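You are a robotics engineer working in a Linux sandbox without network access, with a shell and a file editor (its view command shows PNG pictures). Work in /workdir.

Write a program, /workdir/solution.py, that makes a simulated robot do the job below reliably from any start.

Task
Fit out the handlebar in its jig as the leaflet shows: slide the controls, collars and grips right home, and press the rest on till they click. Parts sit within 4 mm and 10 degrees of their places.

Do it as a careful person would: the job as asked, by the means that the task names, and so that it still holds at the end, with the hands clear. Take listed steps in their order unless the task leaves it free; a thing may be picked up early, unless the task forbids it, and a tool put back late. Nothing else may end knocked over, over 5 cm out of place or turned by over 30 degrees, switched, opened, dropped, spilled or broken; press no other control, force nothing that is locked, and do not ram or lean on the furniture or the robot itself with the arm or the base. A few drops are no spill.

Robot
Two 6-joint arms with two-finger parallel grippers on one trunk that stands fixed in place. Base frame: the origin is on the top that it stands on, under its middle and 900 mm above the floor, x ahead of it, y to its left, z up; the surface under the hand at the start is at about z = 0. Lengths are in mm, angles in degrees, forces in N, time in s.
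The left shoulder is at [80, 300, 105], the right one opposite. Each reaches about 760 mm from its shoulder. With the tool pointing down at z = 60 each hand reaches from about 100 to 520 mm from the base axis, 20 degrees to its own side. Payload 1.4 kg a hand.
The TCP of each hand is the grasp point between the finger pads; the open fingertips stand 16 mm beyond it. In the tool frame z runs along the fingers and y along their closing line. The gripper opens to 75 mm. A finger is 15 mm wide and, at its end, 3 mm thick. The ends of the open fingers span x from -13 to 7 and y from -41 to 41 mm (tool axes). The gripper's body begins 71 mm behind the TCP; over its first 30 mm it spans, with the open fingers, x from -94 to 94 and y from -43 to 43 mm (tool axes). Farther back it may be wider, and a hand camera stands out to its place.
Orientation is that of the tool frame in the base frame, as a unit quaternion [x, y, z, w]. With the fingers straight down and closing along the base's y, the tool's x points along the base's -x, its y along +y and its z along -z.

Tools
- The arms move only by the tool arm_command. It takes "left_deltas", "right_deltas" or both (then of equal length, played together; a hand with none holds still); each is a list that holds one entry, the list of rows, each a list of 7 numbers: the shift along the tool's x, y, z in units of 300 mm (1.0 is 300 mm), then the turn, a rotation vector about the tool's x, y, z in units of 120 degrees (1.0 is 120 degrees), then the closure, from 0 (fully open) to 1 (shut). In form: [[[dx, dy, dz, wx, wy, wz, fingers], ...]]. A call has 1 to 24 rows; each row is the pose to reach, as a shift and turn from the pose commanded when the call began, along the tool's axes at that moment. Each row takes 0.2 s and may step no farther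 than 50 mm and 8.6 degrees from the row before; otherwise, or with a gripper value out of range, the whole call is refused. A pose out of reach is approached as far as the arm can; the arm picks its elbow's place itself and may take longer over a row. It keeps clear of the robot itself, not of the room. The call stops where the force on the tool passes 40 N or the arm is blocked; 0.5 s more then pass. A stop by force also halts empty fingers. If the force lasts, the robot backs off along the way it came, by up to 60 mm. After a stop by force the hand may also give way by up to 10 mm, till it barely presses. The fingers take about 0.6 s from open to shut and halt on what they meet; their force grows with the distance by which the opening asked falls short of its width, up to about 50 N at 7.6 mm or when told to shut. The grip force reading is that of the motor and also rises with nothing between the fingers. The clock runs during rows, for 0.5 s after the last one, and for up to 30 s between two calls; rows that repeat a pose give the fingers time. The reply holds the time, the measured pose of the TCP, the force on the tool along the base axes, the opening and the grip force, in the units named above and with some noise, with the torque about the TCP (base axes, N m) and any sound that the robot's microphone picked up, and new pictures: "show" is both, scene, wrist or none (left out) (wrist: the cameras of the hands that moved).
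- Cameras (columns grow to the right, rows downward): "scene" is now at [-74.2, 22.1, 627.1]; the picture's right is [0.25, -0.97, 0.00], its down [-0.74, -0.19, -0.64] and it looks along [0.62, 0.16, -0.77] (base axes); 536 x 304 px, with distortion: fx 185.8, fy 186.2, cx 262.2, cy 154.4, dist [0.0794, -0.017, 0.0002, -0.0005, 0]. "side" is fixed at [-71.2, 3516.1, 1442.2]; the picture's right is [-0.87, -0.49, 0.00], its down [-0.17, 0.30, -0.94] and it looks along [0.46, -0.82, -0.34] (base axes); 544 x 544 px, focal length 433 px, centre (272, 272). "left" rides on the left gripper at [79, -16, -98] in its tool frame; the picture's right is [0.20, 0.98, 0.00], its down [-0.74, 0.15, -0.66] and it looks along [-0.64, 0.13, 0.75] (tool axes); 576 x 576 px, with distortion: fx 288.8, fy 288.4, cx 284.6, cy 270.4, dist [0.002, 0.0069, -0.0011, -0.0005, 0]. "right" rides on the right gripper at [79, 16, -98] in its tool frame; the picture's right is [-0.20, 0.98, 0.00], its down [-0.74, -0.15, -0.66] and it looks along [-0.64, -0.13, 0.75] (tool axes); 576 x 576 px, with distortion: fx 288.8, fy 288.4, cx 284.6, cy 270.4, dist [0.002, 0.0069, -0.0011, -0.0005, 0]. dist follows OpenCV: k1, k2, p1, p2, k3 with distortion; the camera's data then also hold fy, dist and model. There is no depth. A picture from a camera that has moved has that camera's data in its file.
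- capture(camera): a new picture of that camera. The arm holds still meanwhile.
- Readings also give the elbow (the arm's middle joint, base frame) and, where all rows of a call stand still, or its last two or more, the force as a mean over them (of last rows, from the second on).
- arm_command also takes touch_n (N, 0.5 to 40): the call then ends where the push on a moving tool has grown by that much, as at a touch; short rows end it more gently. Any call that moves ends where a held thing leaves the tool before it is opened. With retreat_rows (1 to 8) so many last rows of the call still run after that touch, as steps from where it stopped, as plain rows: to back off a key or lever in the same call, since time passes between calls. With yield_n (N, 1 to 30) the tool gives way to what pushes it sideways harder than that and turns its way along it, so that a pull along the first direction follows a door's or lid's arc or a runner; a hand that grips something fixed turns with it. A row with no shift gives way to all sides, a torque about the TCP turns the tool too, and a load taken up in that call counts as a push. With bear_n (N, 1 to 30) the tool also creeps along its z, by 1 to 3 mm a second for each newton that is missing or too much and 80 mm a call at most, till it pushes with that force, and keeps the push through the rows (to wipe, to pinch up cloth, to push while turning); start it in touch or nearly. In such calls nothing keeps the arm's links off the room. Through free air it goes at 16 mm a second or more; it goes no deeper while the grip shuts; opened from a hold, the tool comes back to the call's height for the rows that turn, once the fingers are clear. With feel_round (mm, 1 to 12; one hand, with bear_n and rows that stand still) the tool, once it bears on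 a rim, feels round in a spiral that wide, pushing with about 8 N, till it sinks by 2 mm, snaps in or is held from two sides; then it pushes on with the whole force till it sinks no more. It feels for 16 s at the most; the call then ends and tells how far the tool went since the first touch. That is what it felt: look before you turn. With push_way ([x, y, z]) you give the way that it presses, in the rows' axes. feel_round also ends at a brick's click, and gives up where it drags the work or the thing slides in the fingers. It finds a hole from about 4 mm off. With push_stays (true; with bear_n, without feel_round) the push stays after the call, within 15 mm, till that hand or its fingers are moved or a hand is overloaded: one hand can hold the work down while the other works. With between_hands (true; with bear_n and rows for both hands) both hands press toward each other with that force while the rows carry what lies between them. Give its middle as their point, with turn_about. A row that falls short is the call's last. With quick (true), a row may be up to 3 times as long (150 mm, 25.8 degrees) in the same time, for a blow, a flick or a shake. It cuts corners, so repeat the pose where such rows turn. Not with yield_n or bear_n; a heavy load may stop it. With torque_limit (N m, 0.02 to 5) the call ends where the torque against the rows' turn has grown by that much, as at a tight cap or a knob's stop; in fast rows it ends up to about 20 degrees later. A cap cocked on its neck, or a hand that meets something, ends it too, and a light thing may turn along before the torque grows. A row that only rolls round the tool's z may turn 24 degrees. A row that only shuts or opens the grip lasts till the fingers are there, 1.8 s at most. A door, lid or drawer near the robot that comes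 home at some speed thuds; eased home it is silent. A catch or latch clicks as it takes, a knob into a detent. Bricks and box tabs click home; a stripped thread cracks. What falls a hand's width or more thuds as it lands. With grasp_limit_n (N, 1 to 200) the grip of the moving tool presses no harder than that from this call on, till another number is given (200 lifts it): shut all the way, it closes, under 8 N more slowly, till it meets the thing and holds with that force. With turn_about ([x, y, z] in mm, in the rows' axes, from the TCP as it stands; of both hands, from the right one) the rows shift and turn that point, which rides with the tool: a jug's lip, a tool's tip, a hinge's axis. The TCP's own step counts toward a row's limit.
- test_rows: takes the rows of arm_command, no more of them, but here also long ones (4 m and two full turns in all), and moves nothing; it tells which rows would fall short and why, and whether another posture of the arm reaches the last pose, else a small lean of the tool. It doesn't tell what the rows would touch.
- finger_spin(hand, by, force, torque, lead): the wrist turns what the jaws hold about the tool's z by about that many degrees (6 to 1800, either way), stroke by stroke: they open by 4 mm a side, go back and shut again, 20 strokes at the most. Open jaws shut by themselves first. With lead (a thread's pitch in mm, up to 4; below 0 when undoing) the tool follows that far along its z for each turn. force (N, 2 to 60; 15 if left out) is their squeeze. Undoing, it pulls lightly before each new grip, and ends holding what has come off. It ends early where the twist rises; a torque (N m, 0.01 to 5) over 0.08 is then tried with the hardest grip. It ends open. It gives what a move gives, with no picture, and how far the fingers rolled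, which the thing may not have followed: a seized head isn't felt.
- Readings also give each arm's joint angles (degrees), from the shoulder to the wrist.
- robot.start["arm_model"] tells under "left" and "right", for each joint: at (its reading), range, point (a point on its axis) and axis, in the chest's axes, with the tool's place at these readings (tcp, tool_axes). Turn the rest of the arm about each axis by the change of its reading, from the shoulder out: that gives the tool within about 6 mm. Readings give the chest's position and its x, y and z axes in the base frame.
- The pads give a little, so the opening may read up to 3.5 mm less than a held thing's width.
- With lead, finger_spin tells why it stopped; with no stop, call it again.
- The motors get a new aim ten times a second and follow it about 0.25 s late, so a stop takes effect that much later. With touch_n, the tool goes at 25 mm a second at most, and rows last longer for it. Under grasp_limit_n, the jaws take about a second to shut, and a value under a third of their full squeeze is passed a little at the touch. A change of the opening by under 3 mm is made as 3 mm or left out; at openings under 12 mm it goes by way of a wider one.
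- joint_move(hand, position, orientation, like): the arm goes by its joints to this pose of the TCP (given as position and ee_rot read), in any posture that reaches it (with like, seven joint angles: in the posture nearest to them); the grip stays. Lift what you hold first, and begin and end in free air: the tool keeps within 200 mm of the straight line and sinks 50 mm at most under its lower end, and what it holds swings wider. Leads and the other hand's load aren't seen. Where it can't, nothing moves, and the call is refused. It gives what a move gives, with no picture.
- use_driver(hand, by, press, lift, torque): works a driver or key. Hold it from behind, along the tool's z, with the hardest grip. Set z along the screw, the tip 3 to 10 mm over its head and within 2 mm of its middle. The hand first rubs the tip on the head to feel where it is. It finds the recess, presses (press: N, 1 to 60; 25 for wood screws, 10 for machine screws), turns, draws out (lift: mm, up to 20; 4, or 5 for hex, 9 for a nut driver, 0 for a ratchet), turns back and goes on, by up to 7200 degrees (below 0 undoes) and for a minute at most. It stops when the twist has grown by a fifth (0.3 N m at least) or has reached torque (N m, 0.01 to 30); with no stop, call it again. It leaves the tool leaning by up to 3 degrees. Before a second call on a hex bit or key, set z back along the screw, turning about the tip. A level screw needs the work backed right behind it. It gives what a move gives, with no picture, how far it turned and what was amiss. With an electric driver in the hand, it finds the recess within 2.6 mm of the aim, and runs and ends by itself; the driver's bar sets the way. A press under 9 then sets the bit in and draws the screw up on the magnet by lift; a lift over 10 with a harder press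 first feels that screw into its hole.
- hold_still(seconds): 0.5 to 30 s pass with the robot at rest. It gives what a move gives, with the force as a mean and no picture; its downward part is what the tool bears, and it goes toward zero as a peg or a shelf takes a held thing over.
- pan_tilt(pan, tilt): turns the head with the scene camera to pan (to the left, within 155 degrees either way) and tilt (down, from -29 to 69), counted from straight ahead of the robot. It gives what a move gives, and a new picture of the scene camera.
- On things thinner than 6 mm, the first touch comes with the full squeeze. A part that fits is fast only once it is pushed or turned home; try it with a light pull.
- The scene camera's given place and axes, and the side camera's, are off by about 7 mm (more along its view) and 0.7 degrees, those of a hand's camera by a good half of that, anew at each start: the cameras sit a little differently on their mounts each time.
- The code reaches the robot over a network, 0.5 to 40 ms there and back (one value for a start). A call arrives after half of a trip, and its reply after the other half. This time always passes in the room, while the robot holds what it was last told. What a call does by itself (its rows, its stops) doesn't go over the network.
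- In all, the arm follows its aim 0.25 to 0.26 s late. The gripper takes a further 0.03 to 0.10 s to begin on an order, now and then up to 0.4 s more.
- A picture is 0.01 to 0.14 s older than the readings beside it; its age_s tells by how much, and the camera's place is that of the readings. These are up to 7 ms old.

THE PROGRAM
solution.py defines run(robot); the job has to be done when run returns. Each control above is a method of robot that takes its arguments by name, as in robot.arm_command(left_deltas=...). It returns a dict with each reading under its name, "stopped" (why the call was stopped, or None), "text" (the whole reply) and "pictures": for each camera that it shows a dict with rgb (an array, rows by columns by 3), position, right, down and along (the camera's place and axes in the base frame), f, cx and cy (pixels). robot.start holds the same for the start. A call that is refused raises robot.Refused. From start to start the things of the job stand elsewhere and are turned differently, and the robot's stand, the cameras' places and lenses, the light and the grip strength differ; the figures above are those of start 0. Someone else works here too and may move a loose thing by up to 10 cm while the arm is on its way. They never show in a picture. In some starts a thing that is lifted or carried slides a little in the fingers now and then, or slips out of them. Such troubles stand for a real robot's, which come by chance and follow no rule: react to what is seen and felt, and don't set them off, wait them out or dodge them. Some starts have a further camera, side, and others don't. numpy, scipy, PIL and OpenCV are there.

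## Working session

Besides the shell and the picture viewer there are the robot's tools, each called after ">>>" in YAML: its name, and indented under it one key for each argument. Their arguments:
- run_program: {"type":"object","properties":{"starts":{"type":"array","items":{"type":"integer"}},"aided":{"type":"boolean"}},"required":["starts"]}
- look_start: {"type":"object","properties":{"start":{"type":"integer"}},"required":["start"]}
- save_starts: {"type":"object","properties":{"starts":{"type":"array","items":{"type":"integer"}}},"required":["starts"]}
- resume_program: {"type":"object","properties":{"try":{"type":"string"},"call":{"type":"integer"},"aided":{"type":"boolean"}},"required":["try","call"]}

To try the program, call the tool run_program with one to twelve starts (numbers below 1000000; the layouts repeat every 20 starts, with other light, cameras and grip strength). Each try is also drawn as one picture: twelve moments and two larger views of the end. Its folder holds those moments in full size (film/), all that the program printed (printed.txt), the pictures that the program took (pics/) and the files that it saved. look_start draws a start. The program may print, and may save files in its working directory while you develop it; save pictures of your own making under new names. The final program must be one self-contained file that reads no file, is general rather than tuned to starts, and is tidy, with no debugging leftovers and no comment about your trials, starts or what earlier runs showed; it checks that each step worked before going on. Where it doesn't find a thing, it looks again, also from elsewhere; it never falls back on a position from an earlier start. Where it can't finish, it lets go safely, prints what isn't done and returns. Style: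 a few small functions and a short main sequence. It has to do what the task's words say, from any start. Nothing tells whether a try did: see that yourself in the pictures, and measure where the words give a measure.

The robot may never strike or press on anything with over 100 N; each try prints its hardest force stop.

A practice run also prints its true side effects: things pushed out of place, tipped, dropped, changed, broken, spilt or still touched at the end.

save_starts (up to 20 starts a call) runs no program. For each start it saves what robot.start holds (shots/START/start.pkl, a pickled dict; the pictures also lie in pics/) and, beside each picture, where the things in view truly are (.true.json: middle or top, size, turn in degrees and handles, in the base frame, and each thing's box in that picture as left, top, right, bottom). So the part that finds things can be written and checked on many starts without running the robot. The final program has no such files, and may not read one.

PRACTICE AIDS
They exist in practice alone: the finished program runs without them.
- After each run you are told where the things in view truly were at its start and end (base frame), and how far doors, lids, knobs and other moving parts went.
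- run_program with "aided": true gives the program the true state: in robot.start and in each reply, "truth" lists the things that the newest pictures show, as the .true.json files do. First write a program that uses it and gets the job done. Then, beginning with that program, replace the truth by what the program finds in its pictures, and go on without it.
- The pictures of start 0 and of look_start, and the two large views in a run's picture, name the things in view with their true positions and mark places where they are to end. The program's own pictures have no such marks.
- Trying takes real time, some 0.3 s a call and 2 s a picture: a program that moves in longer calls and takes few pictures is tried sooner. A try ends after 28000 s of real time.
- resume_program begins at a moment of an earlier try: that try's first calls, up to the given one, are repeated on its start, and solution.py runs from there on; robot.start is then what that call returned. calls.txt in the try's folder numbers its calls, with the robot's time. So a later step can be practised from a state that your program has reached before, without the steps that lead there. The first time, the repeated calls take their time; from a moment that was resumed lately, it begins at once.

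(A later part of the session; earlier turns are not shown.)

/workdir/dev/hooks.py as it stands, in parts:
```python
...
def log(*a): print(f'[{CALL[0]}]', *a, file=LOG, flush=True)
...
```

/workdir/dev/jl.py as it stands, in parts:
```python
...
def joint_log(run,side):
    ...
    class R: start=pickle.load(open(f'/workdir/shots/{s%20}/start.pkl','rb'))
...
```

```bash
cd /workdir; cat > dev/lg.sh <<'E'
#!/bin/bash
# lg.sh run lo hi [step]
awk -v lo=$2 -v hi=$3 '{n=$1; gsub(/[][]/,"",n); if (n+0>=lo && n+0<=hi) print}' /workdir/runs/$1/log.txt | grep -v survey | sed 's/light switch/switch/; s/brake lever/brake/; s/right /R/; s/left /L/; s/  */ /g; s/\[ /[/g; s/true-est/d/; s/\.0 tilt/ t/; s/yaw //' | cut -c1-${W:-190}
E
chmod +x dev/lg.sh; dev/lg.sh 008_start0 201 484 | awk '/aimed/{a=$3; next} {if (a!="" || /TEXT|SETB/ || prev!=$2 || /op [0-9.]* /&& $0~/op/ && op!=substr($0,index($0," op "),7)) print a" "$0; a=""; prev=$2; op=substr($0,index($0," op "),7)}' | head -75; python - <<'E'
import sys; sys.path.insert(0,'dev'); sys.argv=['x']
from jl import *
for run in ('008_start0','008_start2'):
  for side in ('left','right'):
    L=joint_log(run,side); rows=[]
    for a,b in zip(L,L[1:]):
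        if a['aims'] and b['aims']:
            T,J=b['J']; T0,J0=a['J']; R=T[:3,:3]
            tau=lambda b,J,R:J.T@np.r_[R.T@b['f']/1000,R.T@b['m']]
            if not b['bad'] and len(a['aims'])==3 and abs(b['q']-a['q']).max()<8: rows.append(np.r_[np.radians((b['aim']-b['q'])-(a['aim']-a['q'])),tau(b,J,R)-tau(a,J0,T0[:3,:3])])
    rows=np.array(rows); print(run,side,np.array([-rows[:,j]@rows[:,6+j]/(rows[:,j]@rows[:,j]) for j in range(6)]),np.array([np.corrcoef(rows[:,j],rows[:,6+j])[0,1] for j in range(6)]))
E
```

```text
71.0 [202] throttle jq 0.48 q 0.21 rel [-5.3 -70. -12. -1.1 1.4 0.4] tcp [-9.6 -7.2 0.4] f [1.4 -5.5 -8.9] op 47.5 d [2.4 -6. 0.2] -102 t 89
26.0 [204] throttle jq 0.52 q 0.23 rel [-4.9 -47.8 -13.5 -3.2 2. -1.4] tcp [-9.6 -7.2 0.4] f [0.6 -8.3 -12.4] op 47.5 d [1. 0.8 1.8] -112 t 89
5 [206] throttle jq 0.86 q 0.26 rel [-3.9 -25.8 -14.3 -4.8 1.1 -1.2] tcp [-9.6 -7.2 0.4] f [1.8 -9.8 -17.1] op 47.5 d [-1. -1.2 2.6] -84 t 89
-3 [208] throttle jq 0.41 q 0.35 rel [-12.9 -11.4 -13.1 -4.4 3. -0.9] tcp [-9.6 -7.2 0.4] f [-1.3 -9.9 -19.3] op 47.5 d [0.1 -2.6 1.5] -148 t 88
-8 [210] throttle jq 0.47 q 0.25 rel [-13.3 -8.2 -12. -3.7 3.3 -0.7] tcp [-9.6 -7.2 0.4] f [-2.1 -9.6 -19.4] op 47.5 d [-0.5 -3.8 0.4] -160 t 89
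-14 [212] throttle jq 0.37 q 0.18 rel [-16.2 4.8 -11.5 -2.8 4. -0.6] tcp [-9.6 -7.2 0.4] f [-4. -10.7 -23.2] op 47.5 d [-0.6 -4.8 -0.2] -179 t 89
 [214] throttle jq 0.43 q 0.00 rel [-16.2 4.8 -11.5 -2.8 4. -0.6] tcp [18.5 64.2 112.8] f [-0.2 -2.3 -2. ] op 57.5 d [-9.6 2.2 -56.2] -10 t 90
 [219] brake jq 0.47 q 0.57 rel [39.4 147.8 -54.8 0.4 0.3 -0.4] tcp [17. -6.2 38.3] f [0. 0.3 1. ] op 69.9 d [0.9 1.9 1. ] -91 t 7
 [232] brake jq 0.66 q 0.61 rel [42.7 148.9 -54.5 1.6 5.3 0.7] tcp [13.8 5.8 9.3] f [-0.7 0.2 -0.1] op 59.1 d [-2.1 1.6 1. ] -90 t 6
 [234] brake jq 0.55 q 0.66 rel [31.7 149. -21.9 1.6 8.2 2.8] tcp [13.4 4.5 9.4] f [-0.9 0.8 -2.8] op 58.6 d [-1.3 -0.1 -2.6] -88 t 8
133.0 [254] brake jq 0.60 q 0.64 rel [0.2 135.2 0.3 0.9 -1. 0.5] tcp [13.1 3.8 10. ] f [2.5 1.7 0.5] op 58.3 d [-5.6 4.2 2.9] -89 t 3
127.0 [256] brake jq 0.57 q 0.63 rel [0.5 127.2 -1.3 -0.4 1.2 0.3] tcp [13. 3.8 9.9] f [-2. 0.7 -1.3] op 58.3 d [-5. 5.2 1.5] -90 t 3
116.0 [258] brake jq 0.53 q 0.60 rel [0.3 116.6 1.6 0.4 -0.9 0.3] tcp [13.1 3.7 9.9] f [2.4 2.8 -0.5] op 58.3 d [-3.7 4.9 2.6] -90 t 3
71.0 [260] brake jq 0.51 q 0.69 rel [-0.3 74.3 0.4 -2.3 1.7 0.6] tcp [12.9 2.7 9.4] f [-1.9 1.9 -1.3] op 58.3 d [-4.1 2.2 -2.2] -90 t 2
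26.0 [262] brake jq 0.67 q 0.59 rel [-0.1 26.7 2.2 -0.6 -0.1 -0.3] tcp [13. 2.2 9. ] f [-1.8 2.6 -0.5] op 58.3 d [-5.6 1. -1.1] -90 t 2
5 [264] brake jq 0.67 q 0.65 rel [-0.2 11.7 3.1 -1.4 1.4 -0.5] tcp [12.6 1.7 8.7] f [-2.7 5.4 1.7] op 58.3 d [-6.5 3.1 -0.8] -90 t 3
-3 [266] brake jq 0.68 q 0.65 rel [-0.3 10.6 4. -2. 0.6 -2.6] tcp [12.5 0.8 8.3] f [-1.1 10.7 5.4] op 58.3 d [-5.9 4.3 0.2] -92 t 3
-8 [268] brake jq 0.58 q 0.58 rel [-0.6 9.5 4.1 -1.8 -1.1 -2. ] tcp [12.4 -0.3 9.2] f [0.2 17. 8.8] op 58.3 d [-6.5 6. -0.9] -92 t 3
 [269] TEXT Lhand out of reach, approached as far as the arm can: row 1 (row 1: the arm would meet the other arm; short by 4.0 mm and 0.0 degrees)
-14 [270] brake jq 0.57 q 0.59 rel [-0.6 9.7 3.9 -2.3 -0.7 -2.2] tcp [12.3 -0.5 9. ] f [-1.1 16.6 8.7] op 58.3 d [-6.6 7. -1.7] -92 t 3
 [272] brake jq 0.57 q 0.73 rel [-0.2 8.3 1.9 -6.4 9. -3.3] tcp [11.6 1.6 14.5] f [-0.6 12.5 8.8] op 68.3 d [-8.1 9.6 -3.5] -91 t 9
 [276] Rcollar jq 0.42 q 0.75 rel [-30. -164.2 -65.7 0.2 -0. -1.6] tcp [-17.1 20.9 35.9] f [0. 0.6 1. ] op 43.5 d [0.1 1.2 -0.3] -2 t 90
 [284] SETBACK the Rcollar is not where it was
 [288] Lcollar jq 0.44 q 0.86 rel [-6.1 153.5 -67.3 -0.2 0. -1.7] tcp [-5.3 -18.6 34.2] f [0.3 -1.5 1. ] op 43.5 d [-6.9 0.5 1.3] -2 t 90
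 [301] Lcollar jq 0.64 q 0.81 rel [-3.8 153.1 -65.4 -1.5 -0.3 -2.3] tcp [-0.3 6.2 14.2] f [2. 0.9 0.4] op 30.5 d [-8.2 0.9 -0.6] -172 t 90
115.0 [331] Lcollar jq 0.58 q 0.79 rel [0.7 115.7 -3.3 0.9 1. 0.5] tcp [0.6 6.4 14. ] f [-0.3 1.9 2.2] op 30.5 d [-5.7 4.3 0.3] -21 t 89
109.0 [333] Lcollar jq 0.47 q 0.82 rel [0.4 110.4 2.5 0.7 -0.8 0.2] tcp [0.6 6.2 13.8] f [2.6 2.4 1. ] op 30.5 d [-5.4 3.6 -0.5] -20 t 89
98.0 [335] Lcollar jq 0.49 q 0.76 rel [-1.1 97.4 -2. 0.7 0.7 -0.3] tcp [0.7 6.3 13.7] f [0.8 1.4 2.1] op 30.5 d [-4.9 3.6 0. ] 4 t 90
53.0 [337] Lcollar jq 0.50 q 0.82 rel [-0.5 50.9 2.5 -0.5 -0.8 -0.1] tcp [0.7 6.4 13.7] f [-0.4 1.8 -2.8] op 30.5 d [-6.5 8.1 -0.5] 18 t 91
5 [339] Lcollar jq 0.64 q 0.90 rel [-0.6 12.8 1.3 1.2 0.2 1. ] tcp [0.7 6.2 13.5] f [-1.7 4.1 2.8] op 30.5 d [-7.4 6.2 -3.3] -22 t 89
-3 [341] Lcollar jq 0.70 q 0.78 rel [-0.6 8.4 1.9 1. -0.2 0.5] tcp [0.9 5.7 13.3] f [-1.3 7.4 3.4] op 30.5 d [-7.3 6.6 -4. ] -34 t 88
-8 [343] Lcollar jq 0.73 q 0.83 rel [-0.8 6. 2.3 2.5 -0.5 0.2] tcp [0.9 5.6 13.4] f [-1.1 11.6 8.1] op 30.5 d [-7.2 8. -3.4] -51 t 86
-14 [345] Lcollar jq 0.69 q 0.85 rel [-0.5 5. 1.3 4.9 -0.5 0.9] tcp [0.8 5.5 13.8] f [0.1 16.7 11.1] op 30.5 d [-7.5 9. -2.4] -51 t 86
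 [347] Lcollar jq 0.72 q 0.86 rel [-0.8 5.9 1.3 3.6 -0.5 0. ] tcp [-1.1 3.5 14. ] f [-0.3 14.1 9.9] op 40.5 d [-5.2 7.1 -2.4] 1 t 90
 [351] Rgrip jq 0.38 q 0.93 rel [113.4 -165.4 -63.6 -0.5 0. -2.5] tcp [-10.3 7.1 26.6] f [-2.8 0.4 -1.1] op 45.1 d [-2.4 2.4 -2.4] -2 t 90
 [360] SETBACK the fingers missed the Rgrip
 [365] Lgrip jq 0.68 q 0.90 rel [137. 140.6 -63.6 -0.2 -0. -0.5] tcp [3.6 -1.8 40.7] f [-1.8 0.1 0.2] op 44.6 d [-7. 3.4 -1.4] 178 t 90
 [377] SETBACK the fingers missed the Lgrip
 [381] Rend cap jq 0.57 q 0.79 rel [-23.5 -96.4 -62.7 0.2 0. -2.5] tcp [-10.7 17.7 42. ] f [1.6 0.9 -1. ] op 43.7 d [-6.5 -2.6 -3.3] 178 t 90
 [389] Rend cap jq 0.54 q 0.71 rel [-32.2 -98.9 -67.2 -0.1 1.3 -1.8] tcp [-0. 7.2 11.2] f [0.2 -1.1 2.9] op 30.8 d [2.2 -0.1 1.2] 178 t 90
4.0 [419] Rend cap jq 0.63 q 0.81 rel [-0.2 -4.2 3.9 0.1 -1.2 -0.6] tcp [0.1 7.3 11.2] f [1.3 -0.9 -0.3] op 30.8 d [-4.8 5.2 -0.9] 63 t 91
-2.0 [421] Rend cap jq 0.57 q 0.79 rel [0.3 0.7 -3.8 -0.3 1. -0.2] tcp [0.1 7.1 11.2] f [-1. -2.1 -0.9] op 30.8 d [-5.3 5.3 -1.2] 164 t 90
-8 [423] Rend cap jq 0.52 q 0.79 rel [0.6 1. -0.3 -1.6 -1.3 -0.4] tcp [0. 7.1 11.2] f [1.3 -2.3 -2.2] op 30.8 d [-4.6 6. -0.7] -71 t 89
-14 [425] Rend cap jq 0.53 q 0.80 rel [-1.5 0.3 -3.4 -2.8 1.1 -1.8] tcp [0. 7. 11.2] f [-0.2 -9.9 -0.4] op 30.8 d [-4.5 5.6 -0.6] -128 t 88
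 [427] Rend cap jq 0.58 q 0.20 rel [-1.5 0.3 -3.4 -2.8 1.1 -1.8] tcp [-0. 4.8 11.7] f [-0.5 -8. -0.3] op 40.8 d [-4.5 6.6 -62.6] -176 t 90
 [431] Lend cap jq 0.48 q 0.80 rel [-8.6 87.1 -66.8 0.2 -0. -0.2] tcp [-4.8 -5.8 44.5] f [0.8 1.4 -0.3] op 43.7 d [-3.4 1.9 0.8] 1 t 90
 [444] Lend cap jq 0.00 q 0.83 rel [-9.6 87.4 -66.2 -0. -0. -0.4] tcp [-0.2 5.5 16.7] f [0.1 -0.7 0. ] op 30.5 d [-3.4 1.6 0.2] 172 t 90
4.0 [474] Lend cap jq 0.58 q 0.88 rel [0.1 8.4 2.9 0.9 -0.9 0.8] tcp [-0.7 6.1 17.1] f [-0.8 5.1 -4.3] op 30.5 d [-4.1 4.6 0.1] -178 t 90
-2.0 [476] Lend cap jq 0.63 q 0.88 rel [0.2 8.4 -1.3 2.8 0.6 0.4] tcp [-0.7 6.1 17.1] f [-1.6 8. 0.3] op 30.5 d [-4.2 4.7 1.3] -136 t 88
-8 [478] Lend cap jq 0.61 q 0.88 rel [-0.3 7.2 3.2 3.5 -0.6 0.6] tcp [-0.8 6. 17. ] f [1.9 11.8 -3.1] op 30.5 d [-3.7 5.9 0.8] -140 t 87
-14 [480] Lend cap jq 0.71 q 0.87 rel [-0.3 6.4 0.4 6.3 0.1 1.3] tcp [-0.7 5.9 17. ] f [0.8 17.2 1.4] op 30.5 d [-4.7 5.7 1.6] -115 t 84
 [482] Lend cap jq 0.69 q 0.22 rel [-0.3 6.4 0.4 6.3 0.1 1.3] tcp [-0.3 -46.2 18.5] f [-0.6 1.1 0.7] op 40.5 d [10.3 33.7 -70.4] 64 t 158
 [484] cpu 36.158983759
008_start0 left [ 15.5   8.9  32.2   5.3   6.7   4.7] [ -0.5  -0.4  -0.8  -0.2  -0.6  -0.8]
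008_start0 right [ 43.8   7.5  41.7   4.1   2.5   4.0] [ -0.7  -0.2  -0.9  -0.2  -0.3  -0.7]
008_start2 left [ 11.5   5.1  39.9  -5.7   3.8   3.3] [ -0.3  -0.2  -0.9   0.2  -0.4  -0.6]
008_start2 right [ 28.7  27.6  40.1  -0.5  -0.6   4.9] [ -0.7  -0.5  -0.7   0.0   0.1  -0.7]
```

```bash
cd /workdir && ls -la . src dev && cat mk.sh && wc -l src/*.py dev/*.py
```

```text
.:
total 84
drwxr-xr-x  9 agent agent  4096 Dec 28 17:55 .
drwxr-xr-x 22 root  root   4096 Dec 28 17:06 ..
drwxr-xr-x  2 agent agent  4096 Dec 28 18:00 __pycache__
drwxr-xr-x  3 agent agent  4096 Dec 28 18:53 dev
-rwxr-xr-x  1 agent agent   202 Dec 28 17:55 mk.sh
drwxr-xr-x  2 agent agent  4096 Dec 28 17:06 pics
drwxr-xr-x 13 agent agent  4096 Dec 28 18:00 runs
drwxr-xr-x 22 agent agent  4096 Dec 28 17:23 shots
-rw-r--r--  1 agent agent 37949 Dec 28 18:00 solution.py
drwxr-xr-x  2 agent agent  4096 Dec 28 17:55 src
drwxr-xr-x  3 agent agent  4096 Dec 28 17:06 start0

dev:
total 35160
drwxr-xr-x 3 agent agent    4096 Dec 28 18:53 .
drwxr-xr-x 9 agent agent    4096 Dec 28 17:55 ..
-rw-r--r-- 1 agent agent    2775 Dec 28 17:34 ba.py
-rw-r--r-- 1 agent agent   22390 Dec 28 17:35 ba1.pkl
-rw-r--r-- 1 agent agent   22421 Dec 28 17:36 ba2.pkl
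-rw-r--r-- 1 agent agent   22421 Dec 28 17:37 ba3.pkl
-rw-r--r-- 1 agent agent   18939 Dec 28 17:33 cam1.pkl
-rw-r--r-- 1 agent agent   16556 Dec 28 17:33 cam2.pkl
-rw-r--r-- 1 agent agent   68041 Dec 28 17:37 cams3.pkl
-rw-r--r-- 1 agent agent   32932 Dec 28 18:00 core.py
-rw-r--r-- 1 agent agent    1512 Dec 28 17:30 crop.py
-rw-r--r-- 1 agent agent    1087 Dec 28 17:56 dry.py
-rw-r--r-- 1 agent agent     978 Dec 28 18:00 e1.py
-rw-r--r-- 1 agent agent     855 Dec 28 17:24 ex1.py
-rw-r--r-- 1 agent agent    1907 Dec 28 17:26 ex2.py
-rw-r--r-- 1 agent agent    1894 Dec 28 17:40 ex3.py
-rw-r--r-- 1 agent agent     893 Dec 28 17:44 ex4.py
-rw-r--r-- 1 agent agent     510 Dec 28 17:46 fing.pkl
-rw-r--r-- 1 agent agent    4012 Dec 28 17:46 fing.py
-rw-r--r-- 1 agent agent    4039 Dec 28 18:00 hooks.py
-rw-r--r-- 1 agent agent    1348 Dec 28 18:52 jl.py
-rwxr-xr-x 1 agent agent     321 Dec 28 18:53 lg.sh
-rw-r--r-- 1 agent agent    4206 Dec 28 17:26 lib0.py
-rw-r--r-- 1 agent agent 2980248 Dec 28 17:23 m0.png
-rw-r--r-- 1 agent agent 2925052 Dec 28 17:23 m1.png
-rw-r--r-- 1 agent agent    1354 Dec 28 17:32 model0.py
-rw-r--r-- 1 agent agent    5979 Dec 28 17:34 model1.py
-rw-r--r-- 1 agent agent     508 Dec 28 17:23 montage.py
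-rw-r--r-- 1 agent agent  757467 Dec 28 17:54 o.png
-rw-r--r-- 1 agent agent 3745654 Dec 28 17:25 o2.png
-rw-r--r-- 1 agent agent  478155 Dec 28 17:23 s0_left.png
-rw-r--r-- 1 agent agent  458022 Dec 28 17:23 s0_right.png
-rw-r--r-- 1 agent agent  290240 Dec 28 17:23 s0_scene.png
-rw-r--r-- 1 agent agent  507318 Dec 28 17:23 s10_left.png
-rw-r--r-- 1 agent agent  501009 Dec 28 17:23 s10_right.png
-rw-r--r-- 1 agent agent  269251 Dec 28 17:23 s10_scene.png
-rw-r--r-- 1 agent agent  418722 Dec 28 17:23 s11_left.png
-rw-r--r-- 1 agent agent  470488 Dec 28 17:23 s11_right.png
-rw-r--r-- 1 agent agent  300515 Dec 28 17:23 s11_scene.png
-rw-r--r-- 1 agent agent  464847 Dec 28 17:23 s12_left.png
-rw-r--r-- 1 agent agent  538918 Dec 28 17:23 s12_right.png
-rw-r--r-- 1 agent agent  263306 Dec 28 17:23 s12_scene.png
-rw-r--r-- 1 agent agent  432797 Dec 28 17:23 s13_left.png
-rw-r--r-- 1 agent agent  509165 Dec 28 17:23 s13_right.png
-rw-r--r-- 1 agent agent  298649 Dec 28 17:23 s13_scene.png
-rw-r--r-- 1 agent agent  532576 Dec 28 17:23 s14_left.png
-rw-r--r-- 1 agent agent  487405 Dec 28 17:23 s14_right.png
-rw-r--r-- 1 agent agent  325881 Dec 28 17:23 s14_scene.png
-rw-r--r-- 1 agent agent  490543 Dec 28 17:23 s15_left.png
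-rw-r--r-- 1 agent agent  432773 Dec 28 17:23 s15_right.png
-rw-r--r-- 1 agent agent  294714 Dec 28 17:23 s15_scene.png
-rw-r--r-- 1 agent agent  479544 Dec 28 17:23 s16_left.png
-rw-r--r-- 1 agent agent  450241 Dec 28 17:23 s16_right.png
-rw-r--r-- 1 agent agent  297087 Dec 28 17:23 s16_scene.png
-rw-r--r-- 1 agent agent  526152 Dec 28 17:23 s17_left.png
-rw-r--r-- 1 agent agent  545065 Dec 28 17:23 s17_right.png
-rw-r--r-- 1 agent agent  267434 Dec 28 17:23 s17_scene.png
-rw-r--r-- 1 agent agent  506498 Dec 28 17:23 s18_left.png
-rw-r--r-- 1 agent agent  545653 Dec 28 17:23 s18_right.png
-rw-r--r-- 1 agent agent  284588 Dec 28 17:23 s18_scene.png
-rw-r--r-- 1 agent agent  463673 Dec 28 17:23 s19_left.png
-rw-r--r-- 1 agent agent  536486 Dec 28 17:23 s19_right.png
-rw-r--r-- 1 agent agent  293948 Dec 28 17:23 s19_scene.png
-rw-r--r-- 1 agent agent  529671 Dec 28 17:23 s1_left.png
-rw-r--r-- 1 agent agent  415832 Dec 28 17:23 s1_right.png
-rw-r--r-- 1 agent agent  292728 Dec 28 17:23 s1_scene.png
-rw-r--r-- 1 agent agent  538079 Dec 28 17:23 s2_left.png
-rw-r--r-- 1 agent agent  450357 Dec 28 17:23 s2_right.png
-rw-r--r-- 1 agent agent  288771 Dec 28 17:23 s2_scene.png
-rw-r--r-- 1 agent agent  396489 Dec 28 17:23 s3_left.png
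-rw-r--r-- 1 agent agent  504191 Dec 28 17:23 s3_right.png
-rw-r--r-- 1 agent agent  294754 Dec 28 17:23 s3_scene.png
-rw-r--r-- 1 agent agent  479917 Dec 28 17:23 s4_left.png
-rw-r--r-- 1 agent agent  519242 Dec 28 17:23 s4_right.png
-rw-r--r-- 1 agent agent  267400 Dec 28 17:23 s4_scene.png
-rw-r--r-- 1 agent agent  414688 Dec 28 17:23 s5_left.png
-rw-r--r-- 1 agent agent  508914 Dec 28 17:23 s5_right.png
-rw-r--r-- 1 agent agent  290034 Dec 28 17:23 s5_scene.png
-rw-r--r-- 1 agent agent  508775 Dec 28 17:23 s6_left.png
-rw-r--r-- 1 agent agent  470027 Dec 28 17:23 s6_right.png
-rw-r--r-- 1 agent agent  317326 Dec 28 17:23 s6_scene.png
-rw-r--r-- 1 agent agent  409924 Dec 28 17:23 s7_left.png
-rw-r--r-- 1 agent agent  491060 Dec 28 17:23 s7_right.png
-rw-r--r-- 1 agent agent  300214 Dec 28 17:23 s7_scene.png
-rw-r--r-- 1 agent agent  527482 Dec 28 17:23 s8_left.png
-rw-r--r-- 1 agent agent  460377 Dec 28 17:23 s8_right.png
-rw-r--r-- 1 agent agent  301244 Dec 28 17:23 s8_scene.png
-rw-r--r-- 1 agent agent  423346 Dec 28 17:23 s9_left.png
-rw-r--r-- 1 agent agent  420217 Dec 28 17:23 s9_right.png
-rw-r--r-- 1 agent agent  316082 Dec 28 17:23 s9_scene.png
-rw-r--r-- 1 agent agent    1210 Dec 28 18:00 sim.py
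drwxr-xr-x 2 agent agent    4096 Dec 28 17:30 sv
-rw-r--r-- 1 agent agent     643 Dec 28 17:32 t1.py
-rw-r--r-- 1 agent agent    1517 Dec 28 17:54 t10.py
-rw-r--r-- 1 agent agent    2705 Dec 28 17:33 t2.py
-rw-r--r-- 1 agent agent     515 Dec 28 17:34 t3.py
-rw-r--r-- 1 agent agent    1426 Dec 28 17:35 t4.py
-rw-r--r-- 1 agent agent     671 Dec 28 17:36 t5.py
-rw-r--r-- 1 agent agent    1965 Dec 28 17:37 t6.py
-rw-r--r-- 1 agent agent    2306 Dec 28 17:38 t7.py
-rw-r--r-- 1 agent agent    1110 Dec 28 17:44 t8.py
-rw-r--r-- 1 agent agent     682 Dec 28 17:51 t9.py
-rw-r--r-- 1 agent agent    3706 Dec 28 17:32 tools.py
-rwxr-xr-x 1 agent agent     891 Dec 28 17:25 view.py
-rw-r--r-- 1 agent agent    7047 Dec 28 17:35 vis.py

src:
total 48
drwxr-xr-x 2 agent agent 4096 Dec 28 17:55 .
drwxr-xr-x 9 agent agent 4096 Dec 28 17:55 ..
-rw-r--r-- 1 agent agent 7182 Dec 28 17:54 a_geometry.py
-rw-r--r-- 1 agent agent 5576 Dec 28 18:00 b_things.py
-rw-r--r-- 1 agent agent 5564 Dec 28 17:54 c_picture.py
-rw-r--r-- 1 agent agent 8049 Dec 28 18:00 d_arm.py
-rw-r--r-- 1 agent agent 6561 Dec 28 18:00 f_job.py
#!/bin/bash
cd /workdir; cat src/[a-f]_*.py > dev/core.py
if [ -n "$1" ]; then cat dev/core.py dev/hooks.py dev/$1.py > solution.py; else cat src/*.py > solution.py; fi
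python -m py_compile solution.py
   163 src/a_geometry.py
    90 src/b_things.py
    87 src/c_picture.py
   148 src/d_arm.py
   144 src/f_job.py
    46 dev/ba.py
   632 dev/core.py
    29 dev/crop.py
    15 dev/dry.py
    19 dev/e1.py
    11 dev/ex1.py
    30 dev/ex2.py
    28 dev/ex3.py
    15 dev/ex4.py
    49 dev/fing.py
    61 dev/hooks.py
    18 dev/jl.py
    71 dev/lib0.py
    16 dev/model0.py
    52 dev/model1.py
    11 dev/montage.py
    23 dev/sim.py
    10 dev/t1.py
    22 dev/t10.py
    31 dev/t2.py
     9 dev/t3.py
    22 dev/t4.py
    10 dev/t5.py
    28 dev/t6.py
    26 dev/t7.py
    16 dev/t8.py
    12 dev/t9.py
    61 dev/tools.py
    16 dev/view.py
   105 dev/vis.py
  2126 total
```

```bash
cd /workdir && cat src/a_geometry.py src/b_things.py
```

```text
"""Fits out the handlebar in the leaflet's order.

The world frame is the jig's: origin in the middle of the bar, y along it to the left, z up. Poses are
4 x 4 matrices, lengths are in mm. Things are found by colour in the hand cameras' pictures and then
measured by fitting their outlines; the jig serves as the target that corrects the arms' readings.
"""
import cv2
import numpy as np
from scipy.spatial import cKDTree
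from scipy.spatial.transform import Rotation

inv, norm = np.linalg.inv, np.linalg.norm
UP = np.array([0.0, 0.0, 1.0])
RANDOM = np.random.default_rng(0)


# ---------------------------------------------------------------- poses

def pose(p=(0, 0, 0), R=np.eye(3)):
    T = np.eye(4)
    T[:3, :3], T[:3, 3] = R, p
    return T


def twist(v):
    """The pose of a shift and a rotation vector."""
    return pose(v[:3], cv2.Rodrigues(np.array(v[3:], float))[0])


def between(A, B):
    """Shift and rotation vector that lead from pose A to pose B, in A's axes."""
    T = inv(A) @ B
    return np.r_[T[:3, 3], Rotation.from_matrix(T[:3, :3]).as_rotvec()]


def turn(axis, degrees):
    return twist(np.r_[0, 0, 0, np.eye(3)["xyz".index(axis)] * np.radians(degrees)])


def carry(T, points):
    return np.asarray(points) @ T[:3, :3].T + T[:3, 3]


def unit(v):
    return v / (norm(v, axis=-1, keepdims=True) + 1e-12)


def doubt(mm, degrees):
    """Covariance of a pose from the spreads of its shift and its turn."""
    return np.diag(np.r_[np.ones(3) * mm, np.ones(3) * np.radians(degrees)] ** 2)


def pointing(yaw, lean, roll=0):
    """Fingers down with the camera toward the robot, then leant to the camera's side and turned."""
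    return turn("z", yaw) @ turn("x", roll) @ turn("y", 180 - lean)


# ---------------------------------------------------------------- shapes

def loft(outlines, at=(0, 0, 0), axis="z"):
    """A solid through stacked outlines: its quads, its edges and the two quads that meet at each edge."""
    P = np.roll(np.array(outlines, float), "zxy".index(axis), axis=2) + at
    Q = np.roll(P, -1, axis=1)
    quads = np.stack([P[:-1], Q[:-1], Q[1:], P[1:]], 2)
    n = np.arange(quads[..., 0, 0].size).reshape(quads.shape[:2])
    edges = np.r_[np.stack([P[1:-1], Q[1:-1]], 2), np.stack([P[:-1], P[1:]], 2)]
    sides = np.r_[np.stack([n[:-1], n[1:]], 2), np.stack([np.roll(n, 1, 1), n], 2)]
    return quads.reshape(-1, 4, 3), edges.reshape(-1, 2, 3), sides.reshape(-1, 2)


def lathe(profile, at=(0, 0, 0), axis="z", start=0.0, n=28):
    """A round solid from (radius, height) pairs; a start angle leaves a flat on it."""
    a = np.linspace(start, 2 * np.pi - start, n, endpoint=start > 0)
    return loft([np.c_[r * np.cos(a), r * np.sin(a), np.full(n, h)] for r, h in profile], at, axis)


def oblong(profile, at=(0, 0, 0)):
    """A solid from (half length, half width, height) triples."""
    return loft([[(a, b, h), (-a, b, h), (-a, -b, h), (a, -b, h)] for a, b, h in profile], at)


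def box(x0, x1, half, z0, z1, y=0):
    a = (x1 - x0) / 2
    return oblong([(0, 0, z0), (a, half, z0), (a, half, z1), (0, 0, z1)], (x0 + a, y, 0))


def rounded_box(x0, x1, half, z0, z1, r):
    bend = np.radians([0, 30, 60, 90])
    a = np.concatenate([bend + k * np.pi / 2 for k in range(4)])
    corners = np.repeat([(1, 1), (-1, 1), (-1, -1), (1, -1)], 4, axis=0) * ((x1 - x0) / 2 - r, half - r)
    levels = [(0, 0, z0)] + [(1, r * np.sin(b), z0 + r - r * np.cos(b)) for b in bend]
    levels += [(1, r * np.cos(b), z1 - r + r * np.sin(b)) for b in bend] + [(0, 0, z1)]
    return loft([np.c_[k * corners + s * np.c_[np.cos(a), np.sin(a)], np.full(16, h)] for k, s, h in levels],
                ((x0 + x1) / 2, 0, 0))


def tube(outer, inner, half):
    return lathe([(inner, -half), (outer, -half), (outer, half), (inner, half), (inner, -half), (outer, -half)], axis="y")


def dome(r, z0, z1, top):
    return [(0, z0), (r, z0)] + [(r * np.cos(a), z1 + (top - z1) * np.sin(a)) for a in np.linspace(0, np.pi / 2, 7)]


def rod(path, r):
    """A round rod along level points (x, y, z) that run in y."""
    a = np.arange(12) * np.pi / 6
    stations = [(path[0], 0)] + [(p, r) for p in path] + [(path[-1], 0)]
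    return loft([np.c_[z + s * np.cos(a), x + s * np.sin(a), np.full(12, y)] for (x, y, z), s in stations], axis="y")


def grid(quad, pitch):
    a, b, c, d = quad
    s, t = (np.linspace(0, 1, 2 + int(max(norm(u), norm(v)) / pitch)) for u, v in ((b - a, c - d), (d - a, c - b)))
    s, t = s[:, None, None], t[:, None]
    return ((a + s * (b - a)) * (1 - t) + (d + s * (c - d)) * t).reshape(-1, 3)


class Shape:
    """Solids that form one rigid thing. The first solid is the one with the thing's telling colour."""

    def __init__(self, *solids):
        starts = np.cumsum([0] + [len(solid[0]) for solid in solids])
        self.quads = np.concatenate([solid[0] for solid in solids])
        self.edges = np.concatenate([solid[1] for solid in solids])
        self.sides = np.concatenate([solid[2] + start for solid, start in zip(solids, starts)])
        self.coloured = np.arange(starts[-1]) < starts[1]
        self.normals = unit(np.cross(self.quads[:, 2] - self.quads[:, 0], self.quads[:, 3] - self.quads[:, 1]))
        self.real = (norm(self.normals[self.sides], axis=2) > 0.5).all(1)
        self.real &= norm(self.edges[:, 0] - self.edges[:, 1], axis=1) > 1e-6
        self.sharp = self.normals[self.sides].prod(1).sum(1) < 0.8
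        skin = np.concatenate([grid(quad, 3.0) for quad in self.quads])
        self.skin = skin[np.unique(np.round(skin / 2.5), axis=0, return_index=True)[1]]

    def facing(self, eye):
        return ((eye - self.quads[:, 0]) * self.normals).sum(1) > 1e-6

    def outline(self, eye, step):
        """Points on the rims and sharp edges that face the eye, step radians apart, with their directions."""
        front = self.facing(eye)[self.sides]
        shown = self.real & ((front[:, 0] != front[:, 1]) | (self.sharp & front.all(1)))
        a, b = self.edges[shown, 0], self.edges[shown, 1]
        length = np.cumsum(np.r_[0, norm(unit(a - eye) - unit(b - eye), axis=1)])
        t = np.interp(np.arange(step / 2, length[-1], step), length, np.arange(len(length)))
        a, b, t = a[t.astype(int)], b[t.astype(int)], t[:, None] % 1
        near = t * norm(a - eye, axis=1, keepdims=True) / norm(b - eye, axis=1, keepdims=True)
        return a + near / (1 - t + near) * (b - a), unit(b - a)


def hidden(points, blockers):
    """Which points lie behind one of the blockers (shape, pose), all in the camera's axes."""
    out, rays = np.zeros(len(points), bool), unit(points)
    for shape, T in blockers:
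        front = shape.facing(inv(T)[:3, 3])
        quads, normals = carry(T, shape.quads[front]), shape.normals[front] @ T[:3, :3].T
        middle = unit(quads.sum((0, 1)))
        cone = (unit(quads) @ middle).min(initial=1)
        near = np.flatnonzero(~out & ((rays @ middle >= cone) | (cone < 0.1)))
        behind = points[near] @ normals.T < (normals * quads[:, 0]).sum(1) - 0.15
        for k in range(4):
            behind &= points[near] @ np.cross(quads[:, k], quads[:, (k + 1) % 4]).T <= 0
        out[near] = behind.any(1)
    return out


# ---------------------------------------------------------------- the hand, the jig and the parts

def finger(side):
    sections = [(-69, 0, 0, 3, 0), (-69, -94, 6.3, 3, 27), (-58, -90, 6.3, 3, 26), (-45, -60.3, 6.3, 3.1, 19),
                (-10.3, -28.6, 6.3, 0.8, 6.7), (16, -5.4, 6.7, -0.1, 2.6), (16, 0, 0, 1, 0)]
    return Shape(loft([[(x1, side * (gap + thick), z), (x0, side * (gap + thick), z), (x0, side * gap, z),
                        (x1, side * gap, z)][::side] for z, x0, x1, gap, thick in sections]))


FINGERS = {side: finger(side) for side in (1, -1)}
PALM = Shape(box(-94, 8, 50, -101, -62), lathe([(0, -210), (38, -210), (38, -101), (0, -101)], (-44, 0, 0)))
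CAMERA = Shape(box(-13, 13, 13, -24, 2))
FINGERTIP = pose((0.6, 0, 16))

MAT = -82.0          # height of the mat under the bar
AHEAD = 178.0        # foot of the leaflet, which leans back by 1 in 5
BAR_END = 210.0

JIG = Shape(
    rounded_box(-51.5, 42, 34, -19.3, 12, 2),
    rounded_box(42, 82, 54, -9.5, -4.5, 1.5),
    lathe([(0, -208), (11, -208), (11, 208), (0, 208)], axis="y", start=np.arccos(8.5 / 11)),
    lathe([(0, -BAR_END), (8.1, -BAR_END), (9.3, -208)], axis="y"),
    lathe([(9.3, 208), (8.1, BAR_END), (0, BAR_END)], axis="y"),
    lathe([(0, -56), (15, -56), (15, -34)], axis="y"),
    lathe([(15, 34), (15, 56), (0, 56)], axis="y"),
    oblong([(28.1, 23.1, 12), (28.1, 23.1, 16.3), (25.9, 20.9, 16.3), (25.9, 20.9, 12)], (6, 0, 0)),
    oblong([(10.2, 10.2, -4.5), (10.2, 10.2, 0.3), (7.8, 7.8, 0.3), (7.8, 7.8, -4.5)], (67, 0, 0)),
    lathe([(9.7, 12), (9.7, 16.3), (7.8, 16.3), (7.8, 12)], (-40, 0, 0)),
    *[lathe([(9.7, -4.5), (9.7, -0.6), (7.7, -0.6), (7.7, -4.5)], (66.8, y, 0)) for y in (42, -42)],
    *[box(-0.3, 12.3, 1.1, 11, 12.2, y) for y in (-6, -2, 2, 6)])

RING, FOOT = tube(15.7, 12.5, 9), box(-7, 7, 7, -26, -14.5)
SWITCH = Shape(RING, FOOT, box(-24.1, -12.9, 8.4, -3.2, 13.6), box(-24, -13.9, 6.1, 13.6, 18.6))
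BELL = Shape(lathe(dome(18.6, 18.4, 23.9, 34.5)), RING, FOOT, box(-26.8, -10, 3.9, 11.8, 14.6))
THROTTLE = Shape(RING, FOOT, box(-35.7, -14.5, 7.9, -8.8, -3.8))
BRAKE = Shape(RING, FOOT, box(14.5, 41.9, 7, -5.9, 4.6),
              rod([(36.3, 2.6, 1.6), (45.2, 31.4, 1.6), (40.1, 69.2, 1.6), (42.1, 104, 1.6)], 4.1))
COLLAR = Shape(tube(15.7, 12.3, 5))
GRIP = Shape(tube(16.3, 12.6, 50))
CAP = Shape(lathe([(0, 0), (12.5, 0), (12.5, -7), (15.7, -7), (15.7, 5.1), (13.8, 7), (0, 7)], axis="y"))
DISPLAY = Shape(box(-19.7, -13.5, 15.3, 13, 13.8), box(-24.8, 24.8, 19.9, 0, 13.7), box(-21.7, 21.7, 16.8, 13, 13.75))
COVER = Shape(oblong([(29, 24, 14.5), (29, 24, 0), (31.9, 26.9, 0), (31.9, 26.9, 16.5), (23, 18.1, 16.5),
                      (23, 18.1, 14.5), (29, 24, 14.5), (29, 24, 0)]))
KEY = Shape(lathe([(0, 0), (6.9, 0), (6.9, 13.4), (5.5, 14.8), (0, 14.8)]))
LAMP = Shape(lathe([(0, -16.8), (11.8, -16.8), (15.8, -12.8), (15.8, 14.1), (11.8, 15.2), (0, 15.2)], axis="x"),
             box(-7, 7, 7, -23, -14))
SIGNAL = Shape(lathe(dome(9.7, 5.5, 16.9, 23.1)), lathe([(0, 0), (7, 0), (7, 5.5)]))


class Part:
    """A part with its place, the way it goes on, and the holds (tool poses in its frame, widths) it allows."""

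    def __init__(self, name, shape, home, side, rest, holds):
        self.name, self.shape, self.home, self.side, self.rest, self.holds = name, shape, home, side, rest, holds
        self.on_bar = norm(home[[0, 2], 3]) < 1
        self.way = np.array([0, -np.sign(home[1, 3]), 0]) if self.on_bar else -UP
        self.entry = BAR_END - abs(home[1, 3]) - shape.skin[:, 1].min() if self.on_bar else 4.5
        self.pose, self.fitted = None, False


def holds(tip, width, yaws, leans, roll=0):
    return [(pose(tip) @ pointing(yaw, lean, roll) @ inv(FINGERTIP), width) for lean in leans for yaw in yaws]


def leaflet():
    """The parts in the leaflet's order."""
    def pair(name, shape, y, rest, hold):
        return [Part(f"{side} {name}", shape, turn("z", yaw) @ pose((0, y, 0)), side, rest, hold)
                for side, yaw in (("right", 180), ("left", 0))]
    leans, round_about = (20, 10, 30, 0), range(0, 360, 30)
    return [
        Part("light switch", SWITCH, pose((0, -65, 0)), "right", 26, holds((-4.2, 0, -6), 39.8, [90], [20, 25, 30], 2)),
        Part("bell", BELL, pose((0, 65, 0)), "left", 26, holds((0, 0, 19), 37.2, [-90], [15])),
        Part("throttle", THROTTLE, pose((0, -83, 0)), "right", 26, holds((-10, 0, -12), 51.4, [90], [38])),
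        Part("brake lever", BRAKE, pose((0, 83, 0)), "left", 26, holds((13.1, -3, -6), 57.6, [-90], [40, 35, 30])),
        *pair("collar", COLLAR, 97, 16, holds((0, 2, -3.5), 31.4, [-90], [30, 20, 10])),
        *pair("grip", GRIP, 152, 16.3, holds((0, 0, -7), 32.6, [-90], [20])),
        *pair("end cap", CAP, BAR_END, 16, holds((0, 1, -3.5), 31.4, [-90], [30, 20, 10])),
        Part("display", DISPLAY, pose((6, 0, 12)), "left", 0,
             holds((0, 0, 8), 49.6, [-90, 90], leans) + holds((0, 0, 8), 39.8, [0, 180], leans)),
        Part("cover", COVER, pose((6, 0, 12)), "right", 0,
             holds((0, 0, 7), 53.8, [0, 180], leans) + holds((0, 0, 7), 63.8, [-90, 90], leans)),
        Part("key", KEY, pose((-40, 0, 12)), "right", 0, holds((0, 0, 8.5), 13.8, round_about, leans)),
        Part("lamp", LAMP, pose((67, 0, 18.5)), "left", 23,
             holds((-0.8, 0, -5), 32, [-90, 90], leans) + holds((0, 0, -6), 31.6, [0, 180], leans)),
        *[Part(f"{side} signal", SIGNAL, pose((66.8, y, -4.5)), "right", 0, holds((0, 0, 9.5), 19.4, round_about, leans))
          for side, y in (("right", -42), ("left", 42))]]
```

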